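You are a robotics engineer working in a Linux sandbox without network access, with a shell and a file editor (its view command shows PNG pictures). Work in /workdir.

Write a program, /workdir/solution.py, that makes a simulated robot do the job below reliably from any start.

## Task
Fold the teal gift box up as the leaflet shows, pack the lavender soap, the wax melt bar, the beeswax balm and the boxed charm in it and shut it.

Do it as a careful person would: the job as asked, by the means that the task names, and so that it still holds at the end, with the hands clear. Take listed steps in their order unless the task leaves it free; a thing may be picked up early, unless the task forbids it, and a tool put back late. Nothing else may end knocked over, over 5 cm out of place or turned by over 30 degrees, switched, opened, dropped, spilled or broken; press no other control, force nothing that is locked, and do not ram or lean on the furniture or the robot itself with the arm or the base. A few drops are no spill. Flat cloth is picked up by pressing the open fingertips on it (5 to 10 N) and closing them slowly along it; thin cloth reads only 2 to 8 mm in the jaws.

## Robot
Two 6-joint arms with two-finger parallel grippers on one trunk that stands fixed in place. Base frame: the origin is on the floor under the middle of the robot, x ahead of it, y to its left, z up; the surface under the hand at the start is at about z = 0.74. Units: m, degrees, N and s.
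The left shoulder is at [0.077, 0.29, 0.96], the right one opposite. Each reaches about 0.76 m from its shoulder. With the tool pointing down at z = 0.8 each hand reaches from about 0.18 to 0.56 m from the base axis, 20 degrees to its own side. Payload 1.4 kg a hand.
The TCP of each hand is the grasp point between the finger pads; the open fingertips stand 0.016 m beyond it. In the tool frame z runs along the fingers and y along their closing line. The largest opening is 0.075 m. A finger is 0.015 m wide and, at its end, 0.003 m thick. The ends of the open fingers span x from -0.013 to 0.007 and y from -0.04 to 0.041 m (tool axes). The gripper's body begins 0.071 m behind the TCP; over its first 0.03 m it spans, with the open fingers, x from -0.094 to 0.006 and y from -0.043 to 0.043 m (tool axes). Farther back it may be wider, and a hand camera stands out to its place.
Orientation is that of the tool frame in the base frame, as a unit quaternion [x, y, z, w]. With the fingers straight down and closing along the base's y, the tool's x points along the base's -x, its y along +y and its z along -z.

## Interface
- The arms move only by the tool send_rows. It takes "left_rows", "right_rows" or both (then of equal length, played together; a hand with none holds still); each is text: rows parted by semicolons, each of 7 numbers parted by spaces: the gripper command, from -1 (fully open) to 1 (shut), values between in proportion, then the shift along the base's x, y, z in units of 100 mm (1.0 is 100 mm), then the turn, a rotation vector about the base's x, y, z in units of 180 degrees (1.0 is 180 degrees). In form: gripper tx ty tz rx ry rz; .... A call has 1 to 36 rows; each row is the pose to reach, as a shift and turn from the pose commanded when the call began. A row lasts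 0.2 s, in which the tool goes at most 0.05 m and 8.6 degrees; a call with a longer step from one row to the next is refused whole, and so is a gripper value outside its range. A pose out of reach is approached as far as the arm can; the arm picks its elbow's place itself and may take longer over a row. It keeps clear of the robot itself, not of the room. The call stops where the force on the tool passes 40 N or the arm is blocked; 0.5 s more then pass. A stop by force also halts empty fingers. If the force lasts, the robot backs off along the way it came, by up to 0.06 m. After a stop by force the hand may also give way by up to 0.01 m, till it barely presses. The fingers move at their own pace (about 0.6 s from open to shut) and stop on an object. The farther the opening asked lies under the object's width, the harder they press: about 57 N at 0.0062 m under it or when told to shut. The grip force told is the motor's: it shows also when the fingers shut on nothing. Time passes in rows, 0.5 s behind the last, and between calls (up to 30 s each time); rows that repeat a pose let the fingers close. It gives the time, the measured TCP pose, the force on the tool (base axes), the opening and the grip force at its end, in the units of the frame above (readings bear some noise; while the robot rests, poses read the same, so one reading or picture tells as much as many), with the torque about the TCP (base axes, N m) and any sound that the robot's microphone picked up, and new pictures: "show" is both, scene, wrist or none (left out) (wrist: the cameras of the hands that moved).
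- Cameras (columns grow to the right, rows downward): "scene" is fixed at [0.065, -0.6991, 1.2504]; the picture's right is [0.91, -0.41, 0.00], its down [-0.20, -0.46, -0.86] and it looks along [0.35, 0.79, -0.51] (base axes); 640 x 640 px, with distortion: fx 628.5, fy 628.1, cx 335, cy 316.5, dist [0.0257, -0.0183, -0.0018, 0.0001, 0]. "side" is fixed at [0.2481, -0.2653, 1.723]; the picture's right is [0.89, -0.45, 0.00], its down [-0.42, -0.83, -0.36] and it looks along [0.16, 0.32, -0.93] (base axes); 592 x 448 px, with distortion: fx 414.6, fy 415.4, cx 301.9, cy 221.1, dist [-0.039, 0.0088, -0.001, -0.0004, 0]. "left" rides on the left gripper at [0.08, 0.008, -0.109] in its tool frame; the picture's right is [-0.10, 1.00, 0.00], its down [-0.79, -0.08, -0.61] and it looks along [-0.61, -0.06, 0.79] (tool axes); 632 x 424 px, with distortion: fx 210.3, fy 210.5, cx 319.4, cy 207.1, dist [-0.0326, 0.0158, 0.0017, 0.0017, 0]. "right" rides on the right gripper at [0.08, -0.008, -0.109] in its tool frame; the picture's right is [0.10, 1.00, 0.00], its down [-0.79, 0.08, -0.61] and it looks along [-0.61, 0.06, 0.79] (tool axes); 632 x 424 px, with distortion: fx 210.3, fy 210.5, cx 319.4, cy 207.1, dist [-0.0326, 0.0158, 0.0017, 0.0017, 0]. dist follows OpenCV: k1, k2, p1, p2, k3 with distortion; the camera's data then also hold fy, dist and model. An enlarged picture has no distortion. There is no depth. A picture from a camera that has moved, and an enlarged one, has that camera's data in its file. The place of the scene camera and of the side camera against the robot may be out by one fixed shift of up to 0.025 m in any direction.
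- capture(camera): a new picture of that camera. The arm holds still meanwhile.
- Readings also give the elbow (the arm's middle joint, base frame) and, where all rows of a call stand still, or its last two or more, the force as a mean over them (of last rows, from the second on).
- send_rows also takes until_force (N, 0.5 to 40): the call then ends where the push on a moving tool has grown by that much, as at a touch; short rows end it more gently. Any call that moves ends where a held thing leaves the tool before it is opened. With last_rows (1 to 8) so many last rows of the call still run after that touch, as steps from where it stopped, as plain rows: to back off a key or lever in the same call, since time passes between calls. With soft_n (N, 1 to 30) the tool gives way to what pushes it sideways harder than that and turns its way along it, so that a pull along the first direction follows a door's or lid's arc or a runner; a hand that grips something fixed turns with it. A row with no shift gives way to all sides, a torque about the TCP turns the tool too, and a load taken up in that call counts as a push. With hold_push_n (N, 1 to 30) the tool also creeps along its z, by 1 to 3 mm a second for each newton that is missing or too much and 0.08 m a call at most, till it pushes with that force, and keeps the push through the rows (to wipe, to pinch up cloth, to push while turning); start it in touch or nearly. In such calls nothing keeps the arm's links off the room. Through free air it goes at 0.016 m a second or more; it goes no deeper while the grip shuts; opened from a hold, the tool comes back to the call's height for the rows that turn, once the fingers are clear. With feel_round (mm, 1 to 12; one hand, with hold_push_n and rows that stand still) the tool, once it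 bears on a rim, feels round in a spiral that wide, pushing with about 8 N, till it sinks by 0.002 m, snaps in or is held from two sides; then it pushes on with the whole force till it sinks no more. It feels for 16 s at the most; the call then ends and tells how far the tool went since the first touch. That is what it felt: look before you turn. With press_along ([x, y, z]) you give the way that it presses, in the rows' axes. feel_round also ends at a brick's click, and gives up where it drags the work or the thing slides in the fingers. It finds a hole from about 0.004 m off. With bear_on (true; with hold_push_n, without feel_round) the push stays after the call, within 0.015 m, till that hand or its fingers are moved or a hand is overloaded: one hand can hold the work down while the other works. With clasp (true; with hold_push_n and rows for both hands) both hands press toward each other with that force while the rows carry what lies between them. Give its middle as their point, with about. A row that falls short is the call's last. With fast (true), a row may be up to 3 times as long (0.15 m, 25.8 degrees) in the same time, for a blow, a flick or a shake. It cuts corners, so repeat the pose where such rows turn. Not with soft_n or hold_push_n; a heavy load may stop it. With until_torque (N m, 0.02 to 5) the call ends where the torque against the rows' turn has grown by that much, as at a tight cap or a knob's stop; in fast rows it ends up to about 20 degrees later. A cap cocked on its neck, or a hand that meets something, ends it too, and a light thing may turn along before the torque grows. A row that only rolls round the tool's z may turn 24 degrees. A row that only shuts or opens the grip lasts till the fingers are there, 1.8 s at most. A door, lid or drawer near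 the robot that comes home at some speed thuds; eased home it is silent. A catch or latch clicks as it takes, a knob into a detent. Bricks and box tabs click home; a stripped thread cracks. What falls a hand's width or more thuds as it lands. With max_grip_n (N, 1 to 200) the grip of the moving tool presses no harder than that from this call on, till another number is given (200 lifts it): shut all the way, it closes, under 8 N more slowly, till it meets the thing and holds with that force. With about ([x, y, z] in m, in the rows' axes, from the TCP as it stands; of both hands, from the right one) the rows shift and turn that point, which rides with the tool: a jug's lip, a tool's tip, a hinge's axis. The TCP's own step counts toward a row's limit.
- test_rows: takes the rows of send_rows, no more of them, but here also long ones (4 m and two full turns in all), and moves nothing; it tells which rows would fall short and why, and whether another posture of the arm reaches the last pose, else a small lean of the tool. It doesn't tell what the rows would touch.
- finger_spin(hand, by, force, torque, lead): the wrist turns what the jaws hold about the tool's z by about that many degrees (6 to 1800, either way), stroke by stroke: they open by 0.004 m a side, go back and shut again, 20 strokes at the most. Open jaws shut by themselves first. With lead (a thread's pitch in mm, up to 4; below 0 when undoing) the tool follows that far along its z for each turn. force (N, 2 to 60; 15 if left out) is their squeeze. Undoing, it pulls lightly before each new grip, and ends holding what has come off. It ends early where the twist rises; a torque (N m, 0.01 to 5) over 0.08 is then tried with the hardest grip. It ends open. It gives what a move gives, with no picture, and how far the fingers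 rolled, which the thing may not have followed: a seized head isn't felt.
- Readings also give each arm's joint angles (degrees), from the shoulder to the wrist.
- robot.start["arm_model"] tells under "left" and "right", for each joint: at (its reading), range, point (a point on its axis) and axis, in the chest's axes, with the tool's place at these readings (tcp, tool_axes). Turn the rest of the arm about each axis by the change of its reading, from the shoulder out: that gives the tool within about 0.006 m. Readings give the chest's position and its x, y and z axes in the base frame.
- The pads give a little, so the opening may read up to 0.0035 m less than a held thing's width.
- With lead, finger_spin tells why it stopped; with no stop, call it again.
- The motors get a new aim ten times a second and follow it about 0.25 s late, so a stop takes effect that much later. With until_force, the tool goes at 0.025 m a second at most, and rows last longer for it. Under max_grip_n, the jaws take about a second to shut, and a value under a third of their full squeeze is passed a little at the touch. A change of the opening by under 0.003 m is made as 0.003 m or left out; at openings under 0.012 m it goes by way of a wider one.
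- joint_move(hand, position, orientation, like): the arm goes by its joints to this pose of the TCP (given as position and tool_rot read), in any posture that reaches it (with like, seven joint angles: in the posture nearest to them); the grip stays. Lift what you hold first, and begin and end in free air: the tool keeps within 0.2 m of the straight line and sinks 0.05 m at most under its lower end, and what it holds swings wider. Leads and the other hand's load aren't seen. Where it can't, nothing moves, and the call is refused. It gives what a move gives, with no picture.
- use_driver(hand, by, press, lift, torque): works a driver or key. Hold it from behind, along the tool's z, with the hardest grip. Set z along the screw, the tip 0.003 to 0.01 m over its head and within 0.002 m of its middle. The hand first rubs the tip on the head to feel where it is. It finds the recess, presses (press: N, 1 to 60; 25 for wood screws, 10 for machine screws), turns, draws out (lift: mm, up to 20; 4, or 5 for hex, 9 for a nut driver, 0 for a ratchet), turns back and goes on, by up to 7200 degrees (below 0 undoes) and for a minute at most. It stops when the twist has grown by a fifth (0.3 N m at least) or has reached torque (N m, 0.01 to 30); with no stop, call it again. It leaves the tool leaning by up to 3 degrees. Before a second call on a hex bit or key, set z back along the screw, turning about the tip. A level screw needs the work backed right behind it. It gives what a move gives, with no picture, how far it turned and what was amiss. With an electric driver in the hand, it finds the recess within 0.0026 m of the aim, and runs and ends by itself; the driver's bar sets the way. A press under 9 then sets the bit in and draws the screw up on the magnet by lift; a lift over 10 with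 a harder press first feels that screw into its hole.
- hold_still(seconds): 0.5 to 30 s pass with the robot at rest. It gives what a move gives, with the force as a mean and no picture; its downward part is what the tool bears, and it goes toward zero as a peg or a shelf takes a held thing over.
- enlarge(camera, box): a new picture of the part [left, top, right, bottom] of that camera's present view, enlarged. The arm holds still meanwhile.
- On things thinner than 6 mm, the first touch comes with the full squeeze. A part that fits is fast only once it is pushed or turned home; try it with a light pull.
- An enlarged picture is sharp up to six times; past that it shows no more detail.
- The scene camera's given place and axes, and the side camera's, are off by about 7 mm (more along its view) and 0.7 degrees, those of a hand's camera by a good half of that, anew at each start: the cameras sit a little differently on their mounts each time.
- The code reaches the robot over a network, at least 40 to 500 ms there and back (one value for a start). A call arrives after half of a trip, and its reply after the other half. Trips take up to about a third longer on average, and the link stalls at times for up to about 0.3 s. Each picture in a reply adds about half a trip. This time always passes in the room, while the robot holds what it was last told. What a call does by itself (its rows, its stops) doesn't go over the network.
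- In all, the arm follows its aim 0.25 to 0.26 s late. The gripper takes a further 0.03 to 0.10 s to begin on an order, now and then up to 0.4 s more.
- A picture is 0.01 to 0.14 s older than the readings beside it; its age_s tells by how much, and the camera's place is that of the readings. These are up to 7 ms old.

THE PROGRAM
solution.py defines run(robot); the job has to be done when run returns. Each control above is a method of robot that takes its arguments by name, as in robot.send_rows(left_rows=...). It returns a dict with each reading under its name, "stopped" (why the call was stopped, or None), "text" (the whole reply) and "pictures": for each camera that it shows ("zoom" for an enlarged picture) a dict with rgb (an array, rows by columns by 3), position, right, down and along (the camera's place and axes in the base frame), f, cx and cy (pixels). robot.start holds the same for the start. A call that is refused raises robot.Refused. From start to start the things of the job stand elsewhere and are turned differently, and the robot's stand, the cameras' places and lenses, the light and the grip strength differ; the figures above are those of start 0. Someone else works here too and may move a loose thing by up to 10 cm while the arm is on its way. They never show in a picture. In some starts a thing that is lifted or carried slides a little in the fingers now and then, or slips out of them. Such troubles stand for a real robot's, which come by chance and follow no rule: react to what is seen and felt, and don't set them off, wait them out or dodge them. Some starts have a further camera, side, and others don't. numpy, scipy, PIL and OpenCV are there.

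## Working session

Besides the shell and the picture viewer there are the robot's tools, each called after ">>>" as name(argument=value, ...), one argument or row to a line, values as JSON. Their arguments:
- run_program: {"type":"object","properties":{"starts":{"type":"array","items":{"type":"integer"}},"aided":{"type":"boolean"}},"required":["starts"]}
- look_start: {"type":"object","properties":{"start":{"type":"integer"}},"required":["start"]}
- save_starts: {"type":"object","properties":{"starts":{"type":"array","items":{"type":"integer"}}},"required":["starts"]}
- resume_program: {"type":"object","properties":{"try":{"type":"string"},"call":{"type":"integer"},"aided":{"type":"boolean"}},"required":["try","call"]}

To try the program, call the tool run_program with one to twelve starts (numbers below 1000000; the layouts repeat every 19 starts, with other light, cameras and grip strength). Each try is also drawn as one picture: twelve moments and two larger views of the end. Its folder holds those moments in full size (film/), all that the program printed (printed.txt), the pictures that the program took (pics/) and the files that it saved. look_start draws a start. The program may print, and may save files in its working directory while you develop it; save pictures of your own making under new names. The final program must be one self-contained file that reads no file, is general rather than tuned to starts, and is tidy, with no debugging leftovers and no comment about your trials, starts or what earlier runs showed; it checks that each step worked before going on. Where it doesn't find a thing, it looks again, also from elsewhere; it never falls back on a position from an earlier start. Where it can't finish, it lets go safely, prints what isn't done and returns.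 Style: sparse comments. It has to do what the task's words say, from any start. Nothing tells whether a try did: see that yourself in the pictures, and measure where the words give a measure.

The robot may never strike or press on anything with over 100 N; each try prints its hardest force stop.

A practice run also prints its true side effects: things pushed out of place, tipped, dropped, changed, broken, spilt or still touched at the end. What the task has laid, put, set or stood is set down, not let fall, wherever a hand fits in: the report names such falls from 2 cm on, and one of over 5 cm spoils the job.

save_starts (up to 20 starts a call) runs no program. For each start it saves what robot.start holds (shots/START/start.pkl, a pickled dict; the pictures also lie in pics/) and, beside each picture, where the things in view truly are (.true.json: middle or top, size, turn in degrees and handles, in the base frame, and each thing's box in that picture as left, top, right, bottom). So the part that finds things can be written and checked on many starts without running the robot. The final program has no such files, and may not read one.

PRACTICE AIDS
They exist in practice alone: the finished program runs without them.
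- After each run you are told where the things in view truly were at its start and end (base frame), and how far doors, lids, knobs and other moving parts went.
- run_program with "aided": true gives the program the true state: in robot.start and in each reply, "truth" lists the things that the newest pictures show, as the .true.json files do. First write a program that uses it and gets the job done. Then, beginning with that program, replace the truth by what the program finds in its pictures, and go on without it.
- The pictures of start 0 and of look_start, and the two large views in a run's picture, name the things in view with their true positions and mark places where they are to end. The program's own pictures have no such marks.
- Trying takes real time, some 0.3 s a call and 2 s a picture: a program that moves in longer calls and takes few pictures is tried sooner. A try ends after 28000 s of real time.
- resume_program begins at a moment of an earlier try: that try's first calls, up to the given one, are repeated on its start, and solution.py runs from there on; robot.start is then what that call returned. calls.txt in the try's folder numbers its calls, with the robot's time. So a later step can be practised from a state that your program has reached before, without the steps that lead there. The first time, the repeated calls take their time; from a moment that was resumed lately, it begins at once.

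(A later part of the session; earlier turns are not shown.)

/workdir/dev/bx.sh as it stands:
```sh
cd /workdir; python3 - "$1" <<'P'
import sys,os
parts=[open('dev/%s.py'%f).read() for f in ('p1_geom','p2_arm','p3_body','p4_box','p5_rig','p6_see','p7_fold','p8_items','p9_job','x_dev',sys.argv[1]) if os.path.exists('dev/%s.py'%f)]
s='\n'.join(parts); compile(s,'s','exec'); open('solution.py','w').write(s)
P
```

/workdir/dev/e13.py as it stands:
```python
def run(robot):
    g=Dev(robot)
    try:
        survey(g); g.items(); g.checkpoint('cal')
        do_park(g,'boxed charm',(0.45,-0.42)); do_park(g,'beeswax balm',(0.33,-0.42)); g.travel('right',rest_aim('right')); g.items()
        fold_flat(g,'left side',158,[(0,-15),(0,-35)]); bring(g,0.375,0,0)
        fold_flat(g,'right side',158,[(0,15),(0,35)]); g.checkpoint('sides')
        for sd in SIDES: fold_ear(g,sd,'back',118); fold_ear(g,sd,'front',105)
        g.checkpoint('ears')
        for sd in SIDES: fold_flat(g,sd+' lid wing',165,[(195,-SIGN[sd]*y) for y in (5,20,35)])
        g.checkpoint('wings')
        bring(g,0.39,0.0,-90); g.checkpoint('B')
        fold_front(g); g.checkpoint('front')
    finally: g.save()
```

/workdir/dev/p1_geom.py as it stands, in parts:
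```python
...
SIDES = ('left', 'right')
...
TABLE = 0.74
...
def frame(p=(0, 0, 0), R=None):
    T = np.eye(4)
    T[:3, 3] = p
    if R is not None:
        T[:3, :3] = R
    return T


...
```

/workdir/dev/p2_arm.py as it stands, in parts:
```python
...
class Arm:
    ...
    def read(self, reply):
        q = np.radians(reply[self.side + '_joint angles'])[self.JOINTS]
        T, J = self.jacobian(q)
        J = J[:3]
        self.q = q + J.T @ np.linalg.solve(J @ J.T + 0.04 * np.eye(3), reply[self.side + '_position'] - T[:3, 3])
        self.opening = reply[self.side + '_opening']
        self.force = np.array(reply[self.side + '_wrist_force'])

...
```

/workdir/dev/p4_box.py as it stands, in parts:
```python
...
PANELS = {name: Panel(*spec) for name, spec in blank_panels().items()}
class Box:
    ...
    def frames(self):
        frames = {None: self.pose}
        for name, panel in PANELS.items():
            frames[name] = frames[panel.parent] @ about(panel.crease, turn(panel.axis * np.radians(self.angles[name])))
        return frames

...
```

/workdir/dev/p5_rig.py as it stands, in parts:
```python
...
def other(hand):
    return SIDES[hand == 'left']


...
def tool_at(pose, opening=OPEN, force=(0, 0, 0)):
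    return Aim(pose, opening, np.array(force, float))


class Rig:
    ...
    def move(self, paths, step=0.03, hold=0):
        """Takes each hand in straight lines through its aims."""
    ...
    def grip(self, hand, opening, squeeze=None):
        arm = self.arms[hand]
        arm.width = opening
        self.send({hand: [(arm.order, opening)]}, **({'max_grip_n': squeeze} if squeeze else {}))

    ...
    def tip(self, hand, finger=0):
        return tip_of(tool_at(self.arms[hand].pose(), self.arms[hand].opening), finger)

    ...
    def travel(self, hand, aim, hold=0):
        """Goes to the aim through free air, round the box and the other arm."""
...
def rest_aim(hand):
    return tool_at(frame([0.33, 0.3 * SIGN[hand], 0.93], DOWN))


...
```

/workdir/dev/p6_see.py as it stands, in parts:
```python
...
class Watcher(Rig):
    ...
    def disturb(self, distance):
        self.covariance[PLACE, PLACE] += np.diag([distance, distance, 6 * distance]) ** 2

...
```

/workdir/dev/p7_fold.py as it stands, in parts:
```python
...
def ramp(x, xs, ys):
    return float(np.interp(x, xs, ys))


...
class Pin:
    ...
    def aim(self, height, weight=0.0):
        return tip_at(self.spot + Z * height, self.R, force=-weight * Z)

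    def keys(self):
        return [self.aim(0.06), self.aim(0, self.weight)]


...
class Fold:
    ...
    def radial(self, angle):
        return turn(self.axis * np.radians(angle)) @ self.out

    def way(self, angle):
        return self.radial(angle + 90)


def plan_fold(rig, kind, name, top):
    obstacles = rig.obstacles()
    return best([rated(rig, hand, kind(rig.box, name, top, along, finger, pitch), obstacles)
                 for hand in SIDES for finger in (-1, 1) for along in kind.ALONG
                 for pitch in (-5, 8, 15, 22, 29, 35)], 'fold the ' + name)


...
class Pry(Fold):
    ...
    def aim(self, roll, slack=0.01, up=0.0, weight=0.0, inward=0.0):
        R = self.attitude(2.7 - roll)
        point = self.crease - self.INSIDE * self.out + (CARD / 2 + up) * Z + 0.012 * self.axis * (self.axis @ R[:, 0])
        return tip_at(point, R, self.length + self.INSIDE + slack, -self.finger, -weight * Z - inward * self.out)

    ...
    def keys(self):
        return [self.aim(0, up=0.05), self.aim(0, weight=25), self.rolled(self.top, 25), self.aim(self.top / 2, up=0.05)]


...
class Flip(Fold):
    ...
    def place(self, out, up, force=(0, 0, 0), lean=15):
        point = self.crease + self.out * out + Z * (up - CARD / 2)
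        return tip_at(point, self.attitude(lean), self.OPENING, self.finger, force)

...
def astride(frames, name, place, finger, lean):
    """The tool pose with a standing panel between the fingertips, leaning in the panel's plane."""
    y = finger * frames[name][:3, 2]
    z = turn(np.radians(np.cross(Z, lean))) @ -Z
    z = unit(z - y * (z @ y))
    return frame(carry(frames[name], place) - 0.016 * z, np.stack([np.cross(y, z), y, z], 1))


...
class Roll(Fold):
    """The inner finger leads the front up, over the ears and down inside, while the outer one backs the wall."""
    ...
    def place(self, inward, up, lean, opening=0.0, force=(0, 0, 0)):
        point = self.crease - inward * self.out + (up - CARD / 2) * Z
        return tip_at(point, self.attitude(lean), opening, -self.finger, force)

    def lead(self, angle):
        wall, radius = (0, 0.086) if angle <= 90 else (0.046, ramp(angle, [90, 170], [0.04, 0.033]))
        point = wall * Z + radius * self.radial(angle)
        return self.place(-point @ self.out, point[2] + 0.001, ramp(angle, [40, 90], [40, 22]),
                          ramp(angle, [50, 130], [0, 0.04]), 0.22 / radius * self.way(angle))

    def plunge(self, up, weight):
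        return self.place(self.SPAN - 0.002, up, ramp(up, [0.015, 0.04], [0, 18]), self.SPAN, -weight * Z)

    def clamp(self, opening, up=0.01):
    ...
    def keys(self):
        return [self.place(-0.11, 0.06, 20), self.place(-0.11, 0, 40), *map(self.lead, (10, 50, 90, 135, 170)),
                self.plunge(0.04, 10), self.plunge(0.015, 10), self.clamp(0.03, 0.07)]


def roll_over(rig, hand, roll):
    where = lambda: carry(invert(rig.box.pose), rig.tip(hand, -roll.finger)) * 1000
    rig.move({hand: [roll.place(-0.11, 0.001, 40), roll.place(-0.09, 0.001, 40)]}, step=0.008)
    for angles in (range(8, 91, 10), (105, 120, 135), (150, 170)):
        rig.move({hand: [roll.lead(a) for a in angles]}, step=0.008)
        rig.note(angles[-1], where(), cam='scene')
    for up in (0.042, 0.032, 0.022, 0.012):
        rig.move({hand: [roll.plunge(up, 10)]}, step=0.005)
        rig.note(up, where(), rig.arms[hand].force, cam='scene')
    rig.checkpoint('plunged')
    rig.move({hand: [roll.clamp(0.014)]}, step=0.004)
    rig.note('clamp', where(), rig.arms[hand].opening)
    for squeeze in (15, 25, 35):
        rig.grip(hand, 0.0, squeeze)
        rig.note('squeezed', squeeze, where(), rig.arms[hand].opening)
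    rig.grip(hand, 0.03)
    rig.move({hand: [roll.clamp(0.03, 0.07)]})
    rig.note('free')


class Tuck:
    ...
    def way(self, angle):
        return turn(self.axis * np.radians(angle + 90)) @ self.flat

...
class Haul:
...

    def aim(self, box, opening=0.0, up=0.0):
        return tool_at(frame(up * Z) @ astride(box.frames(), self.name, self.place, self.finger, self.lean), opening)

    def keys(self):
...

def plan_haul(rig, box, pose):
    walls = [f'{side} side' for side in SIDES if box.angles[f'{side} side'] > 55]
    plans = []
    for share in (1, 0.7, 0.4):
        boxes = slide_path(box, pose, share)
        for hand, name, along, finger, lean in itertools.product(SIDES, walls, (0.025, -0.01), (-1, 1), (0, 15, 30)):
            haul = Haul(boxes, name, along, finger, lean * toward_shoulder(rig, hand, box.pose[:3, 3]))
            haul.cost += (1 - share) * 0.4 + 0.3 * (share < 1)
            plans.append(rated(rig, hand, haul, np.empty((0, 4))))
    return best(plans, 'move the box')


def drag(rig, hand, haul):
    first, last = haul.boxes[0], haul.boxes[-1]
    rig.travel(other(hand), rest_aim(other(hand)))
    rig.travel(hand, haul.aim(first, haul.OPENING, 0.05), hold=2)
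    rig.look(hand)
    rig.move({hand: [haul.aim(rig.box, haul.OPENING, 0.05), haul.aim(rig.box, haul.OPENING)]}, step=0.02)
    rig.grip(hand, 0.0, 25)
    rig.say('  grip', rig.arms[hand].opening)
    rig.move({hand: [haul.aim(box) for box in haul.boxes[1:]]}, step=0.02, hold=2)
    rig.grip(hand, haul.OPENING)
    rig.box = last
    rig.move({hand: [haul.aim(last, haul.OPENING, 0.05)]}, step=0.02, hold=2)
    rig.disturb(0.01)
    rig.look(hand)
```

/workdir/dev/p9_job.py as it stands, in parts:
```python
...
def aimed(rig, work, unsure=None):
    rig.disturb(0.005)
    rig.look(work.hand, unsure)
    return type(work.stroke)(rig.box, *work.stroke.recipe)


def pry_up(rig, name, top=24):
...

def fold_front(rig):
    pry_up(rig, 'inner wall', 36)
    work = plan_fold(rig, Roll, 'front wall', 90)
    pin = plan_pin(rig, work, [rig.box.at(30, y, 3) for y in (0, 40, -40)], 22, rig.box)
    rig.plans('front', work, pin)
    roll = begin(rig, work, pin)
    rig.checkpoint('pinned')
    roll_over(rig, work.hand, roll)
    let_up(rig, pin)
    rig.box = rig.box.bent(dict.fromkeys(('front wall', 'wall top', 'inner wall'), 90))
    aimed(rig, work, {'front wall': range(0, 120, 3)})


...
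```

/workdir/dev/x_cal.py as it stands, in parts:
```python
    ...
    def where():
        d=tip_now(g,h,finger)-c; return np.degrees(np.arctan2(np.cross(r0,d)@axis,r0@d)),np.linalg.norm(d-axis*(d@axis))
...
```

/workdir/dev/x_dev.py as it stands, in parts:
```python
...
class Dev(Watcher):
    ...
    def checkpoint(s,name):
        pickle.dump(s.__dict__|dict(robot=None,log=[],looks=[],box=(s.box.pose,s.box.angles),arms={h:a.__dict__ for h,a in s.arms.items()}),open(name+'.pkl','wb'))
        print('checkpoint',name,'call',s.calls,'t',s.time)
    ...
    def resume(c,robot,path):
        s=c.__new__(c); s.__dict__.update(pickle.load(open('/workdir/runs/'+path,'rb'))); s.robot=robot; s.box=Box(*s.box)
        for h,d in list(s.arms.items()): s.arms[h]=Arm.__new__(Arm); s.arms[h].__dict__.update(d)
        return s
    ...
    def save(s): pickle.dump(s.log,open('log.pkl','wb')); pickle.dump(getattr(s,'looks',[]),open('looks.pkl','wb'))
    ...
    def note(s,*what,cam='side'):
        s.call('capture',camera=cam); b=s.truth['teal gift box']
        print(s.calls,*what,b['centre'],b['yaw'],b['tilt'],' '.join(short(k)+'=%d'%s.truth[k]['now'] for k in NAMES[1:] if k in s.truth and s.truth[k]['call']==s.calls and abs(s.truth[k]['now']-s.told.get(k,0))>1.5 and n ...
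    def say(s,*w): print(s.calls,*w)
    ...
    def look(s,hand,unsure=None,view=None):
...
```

>>> run_program(
  starts=[6,11],
  aided=true,
)

```text
start 6: the program crashed; ended at 178 s after 100 calls; force stops 0; side effects: none; picture: runs/044_start6/film.png
truly, at the start (base frame, m): teal gift box middle [0.386, -0.015, 0.741], turned -100.0 degrees; lavender soap middle [0.34, 0.211, 0.749], turned -44.0 degrees; teal gift box inside top [0.388, -0.015, 0.743], turned -100.0 degrees; wax melt bar middle [0.445, 0.23, 0.748], turned -3.0 degrees; beeswax balm middle [0.358, -0.214, 0.749], turned -13.0 degrees; boxed charm middle [0.567, -0.224, 0.748], turned -34.0 degrees; teal gift box right front ear middle [0.267, -0.11, 0.741], turned to -0.0 degrees (shut 90.0, open 0.0); teal gift box left front ear middle [0.305, 0.115, 0.741], turned to -0.0 degrees (shut 90.0, open 0.0); teal gift box right side middle [0.367, -0.127, 0.741], turned to 0.0 degrees (shut 90.0, open 0.0); teal gift box left side middle [0.406, 0.098, 0.741], turned to 0.0 degrees (shut 90.0, open 0.0); teal gift box front wall middle [0.288, 0.002, 0.741], turned to -0.0 degrees (shut 90.0, open 0.0); teal gift box wall top middle [0.263, 0.006, 0.741], turned to -0.0 degrees (shut 90.0, open 0.0); teal gift box inner wall middle [0.238, 0.011, 0.741], turned to -0.0 degrees (shut 90.0, open 0.0); teal gift box right back ear middle [0.464, -0.144, 0.741], turned to 0.0 degrees (shut 90.0, open 0.0); teal gift box left back ear middle [0.503, 0.081, 0.741], turned to 0.0 degrees (shut 90.0, open 0.0); teal gift box back wall middle [0.484, -0.032, 0.741], turned to -0.0 degrees (shut 90.0, open 0.0)
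truly, at the end (base frame, m): teal gift box middle [0.384, -0.05, 0.742], turned -100.0 degrees; lavender soap middle [0.34, 0.211, 0.749], turned -44.0 degrees; teal gift box inside top [0.385, -0.05, 0.743], turned -100.0 degrees; wax melt bar middle [0.445, 0.23, 0.748], turned -3.0 degrees; beeswax balm middle [0.331, -0.416, 0.749], turned -14.0 degrees; boxed charm middle [0.448, -0.419, 0.748], turned -35.0 degrees; teal gift box left side middle [0.4, 0.041, 0.764], turned to 88.5 degrees (shut 90.0, open 0.0); teal gift box left front ear middle [0.311, 0.077, 0.763], turned to -42.3 degrees (shut 90.0, open 0.0); teal gift box left back ear middle [0.494, 0.041, 0.763], turned to -42.3 degrees (shut 90.0, open 0.0); teal gift box front wall middle [0.286, -0.032, 0.742], turned to 0.1 degrees (shut 90.0, open 0.0); teal gift box back wall middle [0.481, -0.067, 0.742], turned to 0.0 degrees (shut 90.0, open 0.0); teal gift box wall top middle [0.26, -0.027, 0.742], turned to 0.0 degrees (shut 90.0, open 0.0); teal gift box inner wall middle [0.235, -0.023, 0.742], turned to -0.0 degrees (shut 90.0, open 0.0); teal gift box left lid wing middle [0.595, 0.018, 0.742], turned to 0.0 degrees (shut 90.0, open 0.0); teal gift box right side middle [0.363, -0.162, 0.742], turned to 0.0 degrees (shut 90.0, open 0.0); teal gift box lid middle [0.574, -0.084, 0.742], turned to -0.0 degrees (shut 90.0, open 0.0)
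truly, parts that move: teal gift box right front ear turns from 90 (shut) to 0 (open) degrees: -0 at the start, -0 to -0 on the way, 0 at the end; teal gift box left front ear turns from 90 (shut) to 0 (open) degrees: -0 at the start, -76.2 to -0 on the way, -42.3 at the end; teal gift box right side turns from 90 (shut) to 0 (open) degrees: 0 at the start, 0 to 0 on the way, 0 at the end; teal gift box left side turns from 90 (shut) to 0 (open) degrees: 0 at the start, 0 to 160 on the way, 88.5 at the end; teal gift box front wall turns from 90 (shut) to 0 (open) degrees: -0 at the start, -0 to 0.2 on the way, 0.1 at the end; teal gift box wall top turns from 90 (shut) to 0 (open) degrees: -0 at the start, -0 to -0 on the way, 0 at the end; teal gift box inner wall turns from 90 (shut) to 0 (open) degrees: -0 at the start, -0 to -0 on the way, -0 at the end; teal gift box right back ear turns from 90 (shut) to 0 (open) degrees: 0 at the start, 0 to 0.1 on the way, 0.1 at the end
3  look l 253/264 [7 3 2] 
4  look r 258/260 [7 3 2] 
8  look l 188/198 [7 1 0] 
10  look l 161/178 [7 1 0] 
12  look l 228/248 [6 1 0] 
14  look l 135/138 [6 1 0] 
18  look r 147/175 [5 2 0] 
21  look r 157/170 [4 2 0] 
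23  look r 261/275 [3 2 0] 
25  look r 177/183 [3 2 0] 
checkpoint cal call 27 t 47.3
boxed charm 0.0366
beeswax balm 0.0462
41 pry left side left 1.0 (0, 1, 8)
43  look l 165/179 [6 1 0] 
52   rolled 0.0561 [-0.8 11.5 27.5] [0.387, -0.01, 0.741] -100.0 0 lse=13
54   rolled 0.0548 [-0.7 12.7 26.9] [0.387, -0.011, 0.741] -100.0 0 lse=29
58  look l 167/184 [5 2 0] lse=5/8~2
58 pry left side left 1.0 (0, 1, 8)
60  look l 162/177 [6 2 0] 
69   rolled 0.0538 [-0.9 11.7 27.1] [0.384, -0.034, 0.741] -100.0 0 lse=21
71   rolled 0.0422 [ 0.2  8.8 25.3] [0.383, -0.047, 0.741] -101.0 0 lse=29
75  look l 157/177 [5 1 0] lse=7/12~3
left side left 1.0 (0, 1, 8) pin 0.9 22 [  0. -35.] [-0.05  0.05 -1.  ]
81  look l 120/146 [ 4 -1  0] 
83   sweep 32 5 [-1.  -1.6]
84   sweep 56 4.9 [ 5.7 -2.2]
85   sweep 69 5.6 [ 0.7 -1.7]
86   sweep 90 5.7 [-2.4 -1.3]
87   sweep 116 5.3 [-3.  -0.3]
88   sweep 142 4.5 [6.3 0.8]
89   sweep 155 6.6 [9.8 2.5]
90   sweep 158 9.7 [9.1 3.3]
91   sweep 158 12.0 [5.5 2.9]
92   sweep 158 12.0 [1.6 2.6]
93   sweep 158 12.0 [1.4 2.7]
97  look l 175/195 [6 4 0] lse=89/88~1 lfer=0/-42~0 lber=0/-42~0
97 haul left left side 0.93
Traceback (most recent call last):
  File "solution.py", line 1406, in run
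    fold_flat(g,'left side',158,[(0,-15),(0,-35)]); bring(g,0.375,0,0)
                                                    ~~~~~^^^^^^^^^^^^^
  File "solution.py", line 1338, in bring
    drag(rig, plan.hand, plan.stroke)
    ~~~~^^^^^^^^^^^^^^^^^^^^^^^^^^^^^
  File "solution.py", line 1234, in drag
    rig.look(hand)
    ~~~~~~~~^^^^^^
  File "solution.py", line 1382, in look
    fit=super().look(hand,unsure,view); t=s.truth.get('teal gift box'); e=''
  File "solution.py", line 813, in look
    raise Trouble('the box is not seen where it should be')
<run_path>.Trouble: the box is not seen where it should be

start 11: the program crashed; ended at 288 s after 162 calls; force stops 1, the hardest at 40 N; side effects: gw box is still touched; picture: runs/044_start11/film.png
truly, at the start (base frame, m): teal gift box middle [0.321, -0.014, 0.741], turned -98.0 degrees; lavender soap middle [0.537, 0.291, 0.749], turned 97.0 degrees; teal gift box inside top [0.323, -0.014, 0.743], turned -98.0 degrees; wax melt bar middle [0.45, 0.259, 0.748], turned 10.0 degrees; beeswax balm middle [0.235, -0.243, 0.749], turned 24.0 degrees; boxed charm middle [0.4, -0.397, 0.748], turned -47.0 degrees; teal gift box right side middle [0.305, -0.127, 0.741], turned to 0.0 degrees (shut 90.0, open 0.0); teal gift box left side middle [0.337, 0.099, 0.741], turned to 0.0 degrees (shut 90.0, open 0.0); teal gift box left front ear middle [0.236, 0.113, 0.741], turned to -0.0 degrees (shut 90.0, open 0.0); teal gift box right back ear middle [0.403, -0.141, 0.741], turned to 0.0 degrees (shut 90.0, open 0.0); teal gift box right front ear middle [0.204, -0.113, 0.741], turned to -0.0 degrees (shut 90.0, open 0.0); teal gift box left back ear middle [0.435, 0.085, 0.741], turned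 to 0.0 degrees (shut 90.0, open 0.0); teal gift box front wall middle [0.223, 0.0, 0.741], turned to -0.0 degrees (shut 90.0, open 0.0); teal gift box wall top middle [0.197, 0.004, 0.741], turned to -0.0 degrees (shut 90.0, open 0.0); teal gift box back wall middle [0.419, -0.028, 0.741], turned to -0.0 degrees (shut 90.0, open 0.0); teal gift box inner wall middle [0.172, 0.007, 0.741], turned to -0.0 degrees (shut 90.0, open 0.0)
truly, at the end (base frame, m): teal gift box middle [0.377, 0.03, 0.741], turned -89.0 degrees; lavender soap middle [0.537, 0.291, 0.749], turned 97.0 degrees; teal gift box inside top [0.379, 0.03, 0.743], turned -89.0 degrees; wax melt bar middle [0.45, 0.259, 0.748], turned 10.0 degrees; beeswax balm middle [0.333, -0.418, 0.749], turned 23.0 degrees; boxed charm middle [0.452, -0.416, 0.748], turned -46.0 degrees; teal gift box left front ear middle [0.28, 0.141, 0.761], turned to -41.4 degrees (shut 90.0, open 0.0); teal gift box right side middle [0.38, -0.061, 0.764], turned to 91.6 degrees (shut 90.0, open 0.0); teal gift box back wall middle [0.477, 0.032, 0.742], turned to 0.0 degrees (shut 90.0, open 0.0); teal gift box right back ear middle [0.472, -0.075, 0.764], turned to -40.5 degrees (shut 90.0, open 0.0); teal gift box wall top middle [0.252, 0.027, 0.742], turned to -0.0 degrees (shut 90.0, open 0.0); teal gift box inner wall middle [0.227, 0.027, 0.742], turned to -0.0 degrees (shut 90.0, open 0.0); teal gift box front wall middle [0.278, 0.028, 0.742], turned to 0.0 degrees (shut 90.0, open 0.0); teal gift box left side middle [0.375, 0.124, 0.764], turned to 82.8 degrees (shut 90.0, open 0.0); teal gift box right front ear middle [0.285, -0.081, 0.765], turned to -40.4 degrees (shut 90.0, open 0.0); teal gift box left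 back ear middle [0.467, 0.143, 0.762], turned to -42.1 degrees (shut 90.0, open 0.0)
truly, parts that move: teal gift box right side turns from 90 (shut) to 0 (open) degrees: 0 at the start, 0 to 159.6 on the way, 91.6 at the end; teal gift box left side turns from 90 (shut) to 0 (open) degrees: 0 at the start, 0 to 160 on the way, 82.8 at the end; teal gift box left front ear turns from 90 (shut) to 0 (open) degrees: -0 at the start, -76.2 to -0 on the way, -41.4 at the end; teal gift box right back ear turns from 90 (shut) to 0 (open) degrees: 0 at the start, -74.6 to 0.2 on the way, -40.5 at the end; teal gift box right front ear turns from 90 (shut) to 0 (open) degrees: -0 at the start, -74.7 to 0.4 on the way, -40.4 at the end; teal gift box left back ear turns from 90 (shut) to 0 (open) degrees: 0 at the start, -76.2 to 0.1 on the way, -42.1 at the end; teal gift box front wall turns from 90 (shut) to 0 (open) degrees: -0 at the start, -0 to 0.3 on the way, 0 at the end; teal gift box wall top turns from 90 (shut) to 0 (open) degrees: -0 at the start, -0 to -0 on the way, -0 at the end
.007, 0.741] -89.0 0 rse=21
118   rolled 0.0403 [-1.6 -9.4 24.1] [0.376, 0.017, 0.741] -88.0 0 rse=31
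122  look r 136/154 [-1 -1  0] lfer=0/-42~0 rse=10/10~3
right side right 1.0 (0, -1, 8) pin 0.92 22 [ 0. 15.] [-0.02 -0.22 -0.98]
128  look r 109/129 [-2  1  0] lfer=0/-42~0 lber=0/-42~0
130   sweep 34 5 [-2.5 -0.5]
131   sweep 60 4.6 [ 4.1 -1.6]
132   sweep 76 5.2 [ 0.2 -1.4]
133   sweep 97 5.2 [-1.4 -1.2]
134   sweep 122 4.9 [-2.5 -1.1]
135   sweep 147 3.9 [ 6.6 -0.1]
136   sweep 158 6.9 [8.7 1.1]
137   sweep 158 10.0 [5.9 1.1]
138   sweep 158 12.0 [-0.2  0.7]
142  look r 149/178 [0 0 0] lfer=0/-42~0 lber=0/-42~0 rse=90/92~1 rfer=0/-40~0 rber=0/-40~0
checkpoint sides call 142 t 249.0
left back ear left 0.92 (-75, array([-0.,  0.,  0.])) pin 0.79 14 [150. -40.] [ 0.28  0.35 -0.9 ]
147  look l 104/127 [-2  3  0] lfer=0/-42~0 lber=0/-42~0 rber=0/-40~0
150   sweep 102 2 [-19.2   1.6]
151   sweep 118 0.3 [-5.3  0.1]
155  look l 112/138 [-2  5  0] lfer=0/-42~0 lber=-0/-42~8 rber=0/-40~0
left front ear left 0.76 (-120, array([-0.,  0.,  0.])) pin 0.98 14 [ 25. -35.] [-0.07  0.16 -0.98]
161  look l 141/169 [ 0 -1  0] lfer=0/-42~0 lber=-0/-42~4 rfer=0/-40~0 rber=0/-40~0
! 162 stopped in row 3 (left hand): the force on the tool passed its limit at 40 N (the readings 
Traceback (most recent call last):
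  File "solution.py", line 1408, in run
    for sd in SIDES: fold_ear(g,sd,'back',118); fold_ear(g,sd,'front',105)
                                                ~~~~~~~~^^^^^^^^^^^^^^^^^^
  File "solution.py", line 1324, in fold_ear
    swing_in(rig, work.hand, begin(rig, work, pin), 3)
    ~~~~~~~~^^^^^^^^^^^^^^^^^^^^^^^^^^^^^^^^^^^^^^^^^^
  File "solution.py", line 1181, in swing_in
    rig.move({hand: [tuck.aim(-28, up=0.05), tuck.aim(-28)]})
    ~~~~~~~~^^^^^^^^^^^^^^^^^^^^^^^^^^^^^^^^^^^^^^^^^^^^^^^^^
  File "solution.py", line 424, in move
    self.send({hand: rows + rows[-1:] * hold for hand, rows in steps.items()})
    ~~~~~~~~~^^^^^^^^^^^^^^^^^^^^^^^^^^^^^^^^^^^^^^^^^^^^^^^^^^^^^^^^^^^^^^^^^
  File "solution.py", line 391, in send
    raise Trouble(reply['stopped'])
<run_path>.Trouble: stopped in row 3 (left hand): the force on the tool passed its limit at 40 N (the readings are from after the stop); the commanded pose is now the measured one
```

```bash
cd /workdir/dev; sed -i 's/,158,/,138,/g' e13.py; cat > e14.py <<'P'
def run(robot):
    g=Dev.resume(robot,'043_start11/pinned.pkl')
    try:
        roll_over(g,'left',Roll(g.box,'front wall',90,0,1,8))
    finally: g.save()
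P
python3 - <<'P'
s=open('p7_fold.py').read()
s=s.replace("self.SPAN, -weight * Z)","self.SPAN,\n                          weight * (0.3 * self.out - Z))")
s=s.replace("roll.plunge(up, 10)]}","roll.plunge(up, 13)]}")
open('p7_fold.py','w').write(s)
P
sh /workdir/dev/bx.sh e14
```

```text
(no output)
```

>>> resume_program(
  try="043_start11",
  call=264,
  aided=true,
)

```text
start 11: the program ran to its end; ended at 507 s after 26 calls; force stops 0; side effects: gw box is still touched; gw box inner is still touched; picture: runs/045_start11/film.png
truly, at the start (base frame, m): teal gift box middle [0.321, -0.014, 0.741], turned -98.0 degrees; lavender soap middle [0.537, 0.291, 0.749], turned 97.0 degrees; teal gift box inside top [0.323, -0.014, 0.743], turned -98.0 degrees; wax melt bar middle [0.45, 0.259, 0.748], turned 10.0 degrees; beeswax balm middle [0.235, -0.243, 0.749], turned 24.0 degrees; boxed charm middle [0.4, -0.397, 0.748], turned -47.0 degrees; teal gift box right side middle [0.305, -0.127, 0.741], turned to 0.0 degrees (shut 90.0, open 0.0); teal gift box left side middle [0.337, 0.099, 0.741], turned to 0.0 degrees (shut 90.0, open 0.0); teal gift box left front ear middle [0.236, 0.113, 0.741], turned to -0.0 degrees (shut 90.0, open 0.0); teal gift box right back ear middle [0.403, -0.141, 0.741], turned to 0.0 degrees (shut 90.0, open 0.0); teal gift box right front ear middle [0.204, -0.113, 0.741], turned to -0.0 degrees (shut 90.0, open 0.0); teal gift box left back ear middle [0.435, 0.085, 0.741], turned to 0.0 degrees (shut 90.0, open 0.0); teal gift box front wall middle [0.223, 0.0, 0.741], turned to -0.0 degrees (shut 90.0, open 0.0); teal gift box wall top middle [0.197, 0.004, 0.741], turned to -0.0 degrees (shut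 90.0, open 0.0); teal gift box back wall middle [0.419, -0.028, 0.741], turned to -0.0 degrees (shut 90.0, open 0.0); teal gift box inner wall middle [0.172, 0.007, 0.741], turned to -0.0 degrees (shut 90.0, open 0.0)
truly, at the end (base frame, m): teal gift box middle [0.398, -0.019, 0.742], turned 179.0 degrees; lavender soap middle [0.537, 0.291, 0.749], turned 97.0 degrees; teal gift box inside top [0.398, -0.021, 0.744], turned 179.0 degrees; wax melt bar middle [0.45, 0.259, 0.748], turned 10.0 degrees; beeswax balm middle [0.331, -0.417, 0.749], turned 24.0 degrees; boxed charm middle [0.453, -0.417, 0.748], turned -46.0 degrees; teal gift box inner wall middle [0.399, 0.067, 0.816], turned to 15.4 degrees (shut 90.0, open 0.0); teal gift box wall top middle [0.399, 0.068, 0.791], turned to 1.4 degrees (shut 90.0, open 0.0); teal gift box front wall middle [0.399, 0.063, 0.765], turned to 76.5 degrees (shut 90.0, open 0.0); teal gift box back wall middle [0.396, -0.118, 0.741], turned to 0.7 degrees (shut 90.0, open 0.0); teal gift box right back ear middle [0.324, -0.095, 0.77], turned to 82.5 degrees (shut 90.0, open 0.0); teal gift box right side middle [0.3, -0.018, 0.764], turned to 74.7 degrees (shut 90.0, open 0.0); teal gift box left front ear middle [0.469, 0.055, 0.772], turned to 85.3 degrees (shut 90.0, open 0.0); teal gift box left back ear middle [0.47, -0.095, 0.77], turned to 87.8 degrees (shut 90.0, open 0.0); teal gift box right front ear middle [0.329, 0.057, 0.772], turned to 85.2 degrees (shut 90.0, open 0.0); teal gift box left side middle [0.495, -0.021, 0.764], turned to 74.9 degrees (shut 90.0, open 0.0)
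truly, parts that move: teal gift box right side turns from 90 (shut) to 0 (open) degrees: 0 at the start, 0 to 75.2 on the way, 74.7 at the end; teal gift box left side turns from 90 (shut) to 0 (open) degrees: 0 at the start, 0 to 79.2 on the way, 74.9 at the end; teal gift box left front ear turns from 90 (shut) to 0 (open) degrees: -0 at the start, -0 to 89.1 on the way, 85.3 at the end; teal gift box right back ear turns from 90 (shut) to 0 (open) degrees: 0 at the start, 0 to 82.6 on the way, 82.5 at the end; teal gift box right front ear turns from 90 (shut) to 0 (open) degrees: -0 at the start, -0 to 89.1 on the way, 85.2 at the end; teal gift box left back ear turns from 90 (shut) to 0 (open) degrees: 0 at the start, 0 to 87.9 on the way, 87.8 at the end; teal gift box front wall turns from 90 (shut) to 0 (open) degrees: -0 at the start, -0.3 to 88.4 on the way, 76.5 at the end; teal gift box wall top turns from 90 (shut) to 0 (open) degrees: -0 at the start, -3 to 10.4 on the way, 1.4 at the end
267 88 [-72.47   0.69  90.26] [0.391, -0.014, 0.741] 180.0 0 fwl=78 wtp=8 iwl=26 lse=76 lfer=86 lber=87 rse=75 rfer=86 rber=82
269 135 [-44.86  -0.12  69.57] [0.391, -0.014, 0.741] 180.0 0 fwl=81 wtp=2 iwl=16
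271 170 [-46.07   0.24  66.8 ] [0.391, -0.014, 0.741] 180.0 0 wtp=0
273 0.042 [-81.86  -9.99  17.79] [ 1.  -0.1  0.9] [0.391, -0.014, 0.741] 180.0 0 fwl=44 wtp=3 iwl=19 lfer=75 rfer=76
275 0.032 [-81.17 -12.75  10.68] [-3.6  1.6  1.2] [0.391, -0.014, 0.741] 180.0 0 fwl=48
277 0.022 [-78.61 -11.59   8.  ] [-2.4  1.6  2.9] [0.391, -0.014, 0.741] 180.0 0 fwl=55 lfer=77
279 0.012 [-76.93 -11.63   6.15] [-3.9  2.9  6.9] [0.391, -0.014, 0.741] 180.0 0 wtp=6 iwl=25
checkpoint plunged call 279 t 499.0
281 clamp [-69.29   4.32  19.41] 0.0142 [0.395, -0.018, 0.741] 178.0 0 fwl=77 wtp=2 iwl=14 lfer=85 rfer=85
283 squeezed 15 [-70.95   5.67  20.59] 0.0023 [0.397, -0.018, 0.742] 179.0 0 fwl=88 wtp=-2 iwl=7 lfer=89 rfer=89
285 squeezed 25 [-70.9    5.63  20.73] 0.0023 [0.397, -0.018, 0.742] 179.0 0 
287 squeezed 35 [-70.92   5.55  20.73] 0.0023 [0.397, -0.018, 0.742] 179.0 0 
290 free [0.398, -0.019, 0.742] 179.0 1 fwl=76 wtp=1 iwl=15 lfer=85 rfer=85
```

```bash
cd /workdir/dev; python3 - <<'P'
s=open('p7_fold.py').read()
old=s[s.index("    def lead(self, angle):"):s.index("    def plunge")]
new='''    def lead(self, angle):
        """Leads the inner wall, which bends before the rest as it rises, to this angle from the table."""
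        wall = ramp(angle, [0, 30, 115, 135], [0, 8, 82, 88])
        point = 0.052 * self.radial(wall) + ramp(angle, [10, 70], [0.036, 0.029]) * self.radial(angle)
        push = ramp(angle, [105, 140], [3, 7]) * self.way(angle + ramp(angle, [110, 150], [0, 15]))
        return self.place(-point @ self.out, point[2] + 0.001, ramp(angle, [55, 115], [40, 22]),
                          ramp(angle, [70, 150], [0, 0.036]), push)

'''
s=s.replace(old,new)
s=s.replace("(range(8, 91, 10), (105, 120, 135), (150, 170))","(range(10, 111, 10), (120, 130, 140), (150, 165, 180))").replace("(10, 50, 90, 135, 170)","(10, 60, 110, 150, 180)")
open('p7_fold.py','w').write(s)
P
sh /workdir/dev/bx.sh e14
```

```text
(no output)
```

>>> resume_program(
  try="043_start11",
  call=264,
  aided=true,
)

```text
start 11: the program ran to its end; ended at 505 s after 26 calls; force stops 0; side effects: gw box is still touched; picture: runs/046_start11/film.png
truly, at the start (base frame, m): teal gift box middle [0.321, -0.014, 0.741], turned -98.0 degrees; lavender soap middle [0.537, 0.291, 0.749], turned 97.0 degrees; teal gift box inside top [0.323, -0.014, 0.743], turned -98.0 degrees; wax melt bar middle [0.45, 0.259, 0.748], turned 10.0 degrees; beeswax balm middle [0.235, -0.243, 0.749], turned 24.0 degrees; boxed charm middle [0.4, -0.397, 0.748], turned -47.0 degrees; teal gift box right side middle [0.305, -0.127, 0.741], turned to 0.0 degrees (shut 90.0, open 0.0); teal gift box left side middle [0.337, 0.099, 0.741], turned to 0.0 degrees (shut 90.0, open 0.0); teal gift box left front ear middle [0.236, 0.113, 0.741], turned to -0.0 degrees (shut 90.0, open 0.0); teal gift box right back ear middle [0.403, -0.141, 0.741], turned to 0.0 degrees (shut 90.0, open 0.0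); teal gift box right front ear middle [0.204, -0.113, 0.741], turned to -0.0 degrees (shut 90.0, open 0.0); teal gift box left back ear middle [0.435, 0.085, 0.741], turned to 0.0 degrees (shut 90.0, open 0.0); teal gift box front wall middle [0.223, 0.0, 0.741], turned to -0.0 degrees (shut 90.0, open 0.0); teal gift box wall top middle [0.197, 0.004, 0.741], turned to -0.0 degrees (shut 90.0, open 0.0); teal gift box back wall middle [0.419, -0.028, 0.741], turned to -0.0 degrees (shut 90.0, open 0.0); teal gift box inner wall middle [0.172, 0.007, 0.741], turned to -0.0 degrees (shut 90.0, open 0.0)
truly, at the end (base frame, m): teal gift box middle [0.391, -0.014, 0.741], turned 180.0 degrees; lavender soap middle [0.537, 0.291, 0.749], turned 97.0 degrees; teal gift box inside top [0.391, -0.016, 0.743], turned 180.0 degrees; wax melt bar middle [0.45, 0.259, 0.748], turned 10.0 degrees; beeswax balm middle [0.331, -0.417, 0.749], turned 24.0 degrees; boxed charm middle [0.453, -0.417, 0.748], turned -46.0 degrees; teal gift box inner wall middle [0.391, 0.078, 0.798], turned to 68.5 degrees (shut 90.0, open 0.0); teal gift box wall top middle [0.391, 0.092, 0.78], turned to 15.7 degrees (shut 90.0, open 0.0); teal gift box front wall middle [0.391, 0.077, 0.759], turned to 50.7 degrees (shut 90.0, open 0.0); teal gift box back wall middle [0.391, -0.113, 0.742], turned to 0.0 degrees (shut 90.0, open 0.0); teal gift box right back ear middle [0.321, -0.091, 0.767], turned to 82.5 degrees (shut 90.0, open 0.0); teal gift box left front ear middle [0.458, 0.064, 0.768], turned to 80.5 degrees (shut 90.0, open 0.0); teal gift box right front ear middle [0.324, 0.064, 0.768], turned to 80.3 degrees (shut 90.0, open 0.0); teal gift box right side middle [0.296, -0.014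, 0.764], turned to 81.3 degrees (shut 90.0, open 0.0); teal gift box left back ear middle [0.461, -0.088, 0.767], turned to 87.8 degrees (shut 90.0, open 0.0); teal gift box left side middle [0.486, -0.014, 0.764], turned to 81.6 degrees (shut 90.0, open 0.0)
truly, parts that move: teal gift box right side turns from 90 (shut) to 0 (open) degrees: 0 at the start, 0 to 86.6 on the way, 81.3 at the end; teal gift box left side turns from 90 (shut) to 0 (open) degrees: 0 at the start, 0 to 86.6 on the way, 81.6 at the end; teal gift box left front ear turns from 90 (shut) to 0 (open) degrees: -0 at the start, -0 to 96.3 on the way, 80.5 at the end; teal gift box right back ear turns from 90 (shut) to 0 (open) degrees: 0 at the start, 0 to 82.5 on the way, 82.5 at the end; teal gift box right front ear turns from 90 (shut) to 0 (open) degrees: -0 at the start, -0 to 97 on the way, 80.3 at the end; teal gift box left back ear turns from 90 (shut) to 0 (open) degrees: 0 at the start, 0 to 87.8 on the way, 87.8 at the end; teal gift box front wall turns from 90 (shut) to 0 (open) degrees: -0 at the start, -0 to 91.6 on the way, 50.7 at the end; teal gift box wall top turns from 90 (shut) to 0 (open) degrees: -0 at the start, -1.3 to 36.5 on the way, 15.7 at the end
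267 110 [-68.46   1.22  82.39] [0.391, -0.014, 0.741] 180.0 0 fwl=83 wtp=7 iwl=26 lse=76 lfer=87 lber=87 rse=75 rfer=87 rber=82
269 140 [-48.9    1.05  74.31] [0.391, -0.014, 0.741] 180.0 0 fwl=91 wtp=12 iwl=38 lfer=94 rfer=94
271 180 [-45.61   1.83  58.75] [0.391, -0.014, 0.741] 180.0 0 iwl=67 rfer=97
273 0.042 [-47.54   1.09  49.13] [-2.3  0.7 17.6] [0.391, -0.014, 0.741] 180.0 0 wtp=8 iwl=87 lse=78 rse=79 rfer=95
275 0.032 [-47.43   1.29  45.6 ] [-2.5  1.7 19.8] [0.391, -0.014, 0.741] 180.0 0 iwl=94
277 0.022 [-47.81   1.12  36.46] [-1.6  1.7 19.6] [0.391, -0.014, 0.741] 180.0 0 wtp=16 iwl=104 lse=81 lfer=91 rse=82 rfer=91
279 0.012 [-46.58   1.63  29.88] [-2.2  1.3 21.8] [0.391, -0.014, 0.741] 180.0 0 wtp=21 iwl=107
checkpoint plunged call 279 t 497.9
281 clamp [-52.57   3.69  28.31] 0.0267 [0.391, -0.014, 0.741] 180.0 0 fwl=89 wtp=25 iwl=114 lse=84 lfer=89 rse=84 rfer=89
283 squeezed 15 [-54.81   3.66  28.22] 0.0244 [0.391, -0.014, 0.741] 180.0 0 iwl=116
285 squeezed 25 [-58.1    3.32  28.23] 0.0203 [0.391, -0.014, 0.741] 180.0 0 wtp=29 iwl=119
287 squeezed 35 [-63.45   3.2   27.76] 0.0145 [0.391, -0.014, 0.741] 180.0 0 wtp=36 iwl=125 lse=86 rse=86
290 free [0.391, -0.014, 0.741] 180.0 0 fwl=50 wtp=15 iwl=68 lse=81 lfer=80 rse=81 rfer=80
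```

```bash
cd /workdir/dev; python3 - <<'P'
s=open('p7_fold.py').read()
old=s[s.index("    for up in (0.042, 0.032"):s.index("    rig.checkpoint('plunged')")]
new='''    rig.move({hand: [roll.plunge(0.042, 12), roll.plunge(0.014, 12)]}, step=0.006)
    for weight in range(15, 30, 3):
        rig.note(weight, where(), rig.arms[hand].force, cam='scene')
        if rig.tip(hand, -roll.finger)[2] < TABLE + 0.015:
            break
        rig.move({hand: [roll.plunge(0.014, weight)]})
    rig.move({hand: [roll.plunge(0.011, 0)]})
'''
s=s.replace(old,new)
open('p7_fold.py','w').write(s)
P
sh /workdir/dev/bx.sh e14
```

```text
(no output)
```

>>> resume_program(
  try="043_start11",
  call=264,
  aided=true,
)

```text
start 11: the program crashed; ended at 499 s after 16 calls; force stops 1, the hardest at 40 N; side effects: gw box is still touched; gw box front is still touched; gw box inner is still touched; picture: runs/047_start11/film.png
truly, at the start (base frame, m): teal gift box middle [0.321, -0.014, 0.741], turned -98.0 degrees; lavender soap middle [0.537, 0.291, 0.749], turned 97.0 degrees; teal gift box inside top [0.323, -0.014, 0.743], turned -98.0 degrees; wax melt bar middle [0.45, 0.259, 0.748], turned 10.0 degrees; beeswax balm middle [0.235, -0.243, 0.749], turned 24.0 degrees; boxed charm middle [0.4, -0.397, 0.748], turned -47.0 degrees; teal gift box right side middle [0.305, -0.127, 0.741], turned to 0.0 degrees (shut 90.0, open 0.0); teal gift box left side middle [0.337, 0.099, 0.741], turned to 0.0 degrees (shut 90.0, open 0.0); teal gift box left front ear middle [0.236, 0.113, 0.741], turned to -0.0 degrees (shut 90.0, open 0.0); teal gift box right back ear middle [0.403, -0.141, 0.741], turned to 0.0 degrees (shut 90.0, open 0.0);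 teal gift box right front ear middle [0.204, -0.113, 0.741], turned to -0.0 degrees (shut 90.0, open 0.0); teal gift box left back ear middle [0.435, 0.085, 0.741], turned to 0.0 degrees (shut 90.0, open 0.0); teal gift box front wall middle [0.223, 0.0, 0.741], turned to -0.0 degrees (shut 90.0, open 0.0); teal gift box wall top middle [0.197, 0.004, 0.741], turned to -0.0 degrees (shut 90.0, open 0.0); teal gift box back wall middle [0.419, -0.028, 0.741], turned to -0.0 degrees (shut 90.0, open 0.0); teal gift box inner wall middle [0.172, 0.007, 0.741], turned to -0.0 degrees (shut 90.0, open 0.0)
truly, at the end (base frame, m): teal gift box middle [0.391, -0.014, 0.741], turned 180.0 degrees; lavender soap middle [0.537, 0.291, 0.749], turned 97.0 degrees; teal gift box inside top [0.391, -0.016, 0.743], turned 180.0 degrees; wax melt bar middle [0.45, 0.259, 0.748], turned 10.0 degrees; beeswax balm middle [0.331, -0.417, 0.749], turned 24.0 degrees; boxed charm middle [0.453, -0.417, 0.748], turned -46.0 degrees; teal gift box front wall middle [0.391, 0.063, 0.764], turned to 89.2 degrees (shut 90.0, open 0.0); teal gift box inner wall middle [0.391, 0.046, 0.776], turned to 112.9 degrees (shut 90.0, open 0.0); teal gift box wall top middle [0.391, 0.062, 0.79], turned to 27.7 degrees (shut 90.0, open 0.0); teal gift box left front ear middle [0.456, 0.06, 0.767], turned to 89.5 degrees (shut 90.0, open 0.0); teal gift box right front ear middle [0.326, 0.06, 0.767], turned to 89.5 degrees (shut 90.0, open 0.0); teal gift box back wall middle [0.391, -0.113, 0.742], turned to 0.0 degrees (shut 90.0, open 0.0); teal gift box right back ear middle [0.323, -0.09, 0.766], turned to 82.5 degrees (shut 90.0, open 0.0); teal gift box right side middle [0.297, -0.014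, 0.764], turned to 84.8 degrees (shut 90.0, open 0.0); teal gift box left back ear middle [0.459, -0.088, 0.766], turned to 87.8 degrees (shut 90.0, open 0.0); teal gift box left side middle [0.485, -0.014, 0.764], turned to 84.8 degrees (shut 90.0, open 0.0)
truly, parts that move: teal gift box right side turns from 90 (shut) to 0 (open) degrees: 0 at the start, 0 to 84.8 on the way, 84.8 at the end; teal gift box left side turns from 90 (shut) to 0 (open) degrees: 0 at the start, 0 to 84.8 on the way, 84.8 at the end; teal gift box left front ear turns from 90 (shut) to 0 (open) degrees: -0 at the start, -0 to 95.6 on the way, 89.5 at the end; teal gift box right back ear turns from 90 (shut) to 0 (open) degrees: 0 at the start, 0 to 82.5 on the way, 82.5 at the end; teal gift box right front ear turns from 90 (shut) to 0 (open) degrees: -0 at the start, -0 to 96.1 on the way, 89.5 at the end; teal gift box left back ear turns from 90 (shut) to 0 (open) degrees: 0 at the start, 0 to 87.8 on the way, 87.8 at the end; teal gift box front wall turns from 90 (shut) to 0 (open) degrees: -0 at the start, -0 to 91.5 on the way, 89.2 at the end; teal gift box wall top turns from 90 (shut) to 0 (open) degrees: -0 at the start, -1.3 to 27.7 on the way, 27.7 at the end
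267 110 [-68.75   1.16  82.39] [0.391, -0.014, 0.741] 180.0 0 fwl=83 wtp=8 iwl=26 lse=76 lfer=87 lber=87 rse=75 rfer=87 rber=82
269 140 [-48.83   1.02  74.51] [0.391, -0.014, 0.741] 180.0 0 fwl=91 wtp=12 iwl=38 lfer=94 rfer=94
271 180 [-45.07   1.65  58.98] [0.391, -0.014, 0.741] 180.0 0 iwl=68 rfer=96
273 15 [-47.17   1.35  46.98] [-2.7  2.8 27.8] [0.391, -0.014, 0.741] 180.0 0 wtp=10 iwl=88 lse=79 rse=79
275 18 [-50.88   0.55  38.41] [-0.7  0.4 26.7] [0.391, -0.014, 0.741] 180.0 0 wtp=14 iwl=103 lse=81 lfer=91 rse=81 rfer=91
277 21 [-53.9   -0.88  32.77] [-0.3 -0.4 27.3] [0.391, -0.014, 0.741] 180.0 0 wtp=19 iwl=105
279 24 [-50.03   0.36  24.56] [ 0.5 -2.2 26.6] [0.391, -0.014, 0.741] 180.0 0 wtp=25 iwl=107 lse=83 rse=83
! 280 stopped in row 1 (left hand): the force on the tool passed its limit at 40 N (the readings 
Traceback (most recent call last):
  File "solution.py", line 1411, in run
    roll_over(g,'left',Roll(g.box,'front wall',90,0,1,8))
    ~~~~~~~~~^^^^^^^^^^^^^^^^^^^^^^^^^^^^^^^^^^^^^^^^^^^^
  File "solution.py", line 1129, in roll_over
    rig.move({hand: [roll.plunge(0.014, weight)]})
    ~~~~~~~~^^^^^^^^^^^^^^^^^^^^^^^^^^^^^^^^^^^^^^
  File "solution.py", line 424, in move
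    self.send({hand: rows + rows[-1:] * hold for hand, rows in steps.items()})
    ~~~~~~~~~^^^^^^^^^^^^^^^^^^^^^^^^^^^^^^^^^^^^^^^^^^^^^^^^^^^^^^^^^^^^^^^^^
  File "solution.py", line 391, in send
    raise Trouble(reply['stopped'])
<run_path>.Trouble: stopped in row 1 (left hand): the force on the tool passed its limit at 40 N (the readings are from after the stop); the commanded pose is now the measured one
```

```bash
cd /workdir/dev; python3 - <<'P'
s=open('p7_fold.py').read()
old=s[s.index("    def lead(self, angle):"):s.index("    def plunge")]
new='''    def lead(self, angle):
        """Leads the inner wall, which bends before the rest as it rises, to this angle from the table."""
        wall = ramp(angle, [0, 15, 100, 115], [0, 3, 85, 89])
        point = 0.047 * self.radial(wall) + ramp(angle, [10, 70], [0.039, 0.034]) * self.radial(angle)
        push = ramp(angle, [95, 130], [3, 7]) * self.way(angle + ramp(angle, [110, 150], [0, 15]))
        return self.place(-point @ self.out, point[2] + 0.001, ramp(angle, [55, 115], [40, 22]),
                          ramp(angle, [70, 150], [0, 0.036]), push)

'''
s=s.replace(old,new)
old=s[s.index("    rig.move({hand: [roll.plunge(0.042, 12)"):s.index("    rig.checkpoint('plunged')")]
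new='''    for up in (0.042, 0.032, 0.022, 0.012):
        rig.move({hand: [roll.plunge(up, 10)]}, step=0.005)
        rig.note(up, where(), rig.arms[hand].force, cam='scene')
'''
s=s.replace(old,new)
s=s.replace('''    def aim(self, box, opening=0.0, up=0.0):
        return tool_at(frame(up * Z) @ astride(box.frames(), self.name, self.place, self.finger, self.lean), opening)
''','''    def aim(self, box, opening=0.0, up=0.0, weight=0.0):
        pose = astride(box.frames(), self.name, self.place, self.finger, self.lean)
        return tool_at(frame(up * Z) @ pose, opening, -weight * Z)
''')
s=s.replace("def plan_haul(rig, box, pose):","def plan_haul(rig, box, pose, hands=SIDES):").replace("itertools.product(SIDES, walls,","itertools.product(hands, walls,")
old=s[s.index("def drag("):]
new='''def take_wall(rig, hand, haul):
    rig.travel(other(hand), rest_aim(other(hand)))
    rig.travel(hand, haul.aim(rig.box, haul.OPENING, 0.05), hold=2)
    rig.look(hand)
    rig.move({hand: [haul.aim(rig.box, haul.OPENING, 0.05), haul.aim(rig.box, haul.OPENING)]}, step=0.02)
    rig.grip(hand, 0.0, 25)
    rig.say('  grip', rig.arms[hand].opening)


def leave_wall(rig, hand, haul):
    rig.grip(hand, haul.OPENING)
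    rig.move({hand: [haul.aim(rig.box, haul.OPENING, 0.05)]}, step=0.02, hold=2)
    rig.disturb(0.01)


def drag(rig, hand, haul):
    take_wall(rig, hand, haul)
    rig.move({hand: [haul.aim(box) for box in haul.boxes[1:]]}, step=0.02, hold=2)
    rig.box = haul.boxes[-1]
    leave_wall(rig, hand, haul)
    rig.look(hand)
'''
s=s.replace(old,new)
open('p7_fold.py','w').write(s)
s=open('p9_job.py').read()
s=s.replace('''def fold_front(rig):
    pry_up(rig, 'inner wall', 36)
''','''def crease_front(rig):
    """One hand lifts the box by a side wall, so that the other can get under the front and bend it up."""
    work = plan_fold(rig, Roll, 'front wall', 90)
    hand, holder = work.hand, other(work.hand)
    haul = plan_haul(rig, rig.box, rig.box.pose, [holder]).stroke
    take_wall(rig, holder, haul)
    rig.travel(hand, work.stroke.keys()[0], hold=2)
    roll = aimed(rig, work)
    roll.crease += 0.055 * rig.box.way(PANELS[haul.name].out)
    rig.move({hand: [roll.place(-0.115, 0.02, 40), roll.place(-0.115, 0.002, 40)]})
    rig.move({holder: [haul.aim(rig.box, up=0.03)]}, step=0.015)
    rig.note('lifted', haul.name)
    rig.move({hand: [roll.place(-0.085, 0.002, 40)]}, step=0.015)
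    rig.move({holder: [haul.aim(rig.box), haul.aim(rig.box, weight=6)]}, step=0.015)
    rig.note('lowered')
    rig.move({hand: [roll.lead(angle) for angle in range(10, 61, 10)]}, step=0.01, hold=10)
    rig.note('led')
    rig.move({hand: [roll.lead(30), roll.place(-0.115, 0.03, 40), roll.keys()[0]]})
    leave_wall(rig, holder, haul)
    aimed(rig, work, {'front wall': range(0, 60, 2)})


def fold_front(rig):
    crease_front(rig)
''')
open('p9_job.py','w').write(s)
P
cat > e14.py <<'P'
def run(robot):
    g=Dev.resume(robot,'039_start11/B.pkl')
    try:
        fold_front(g); g.checkpoint('front')
    finally: g.save()
P
sh /workdir/dev/bx.sh e14
```

```text
(no output)
```

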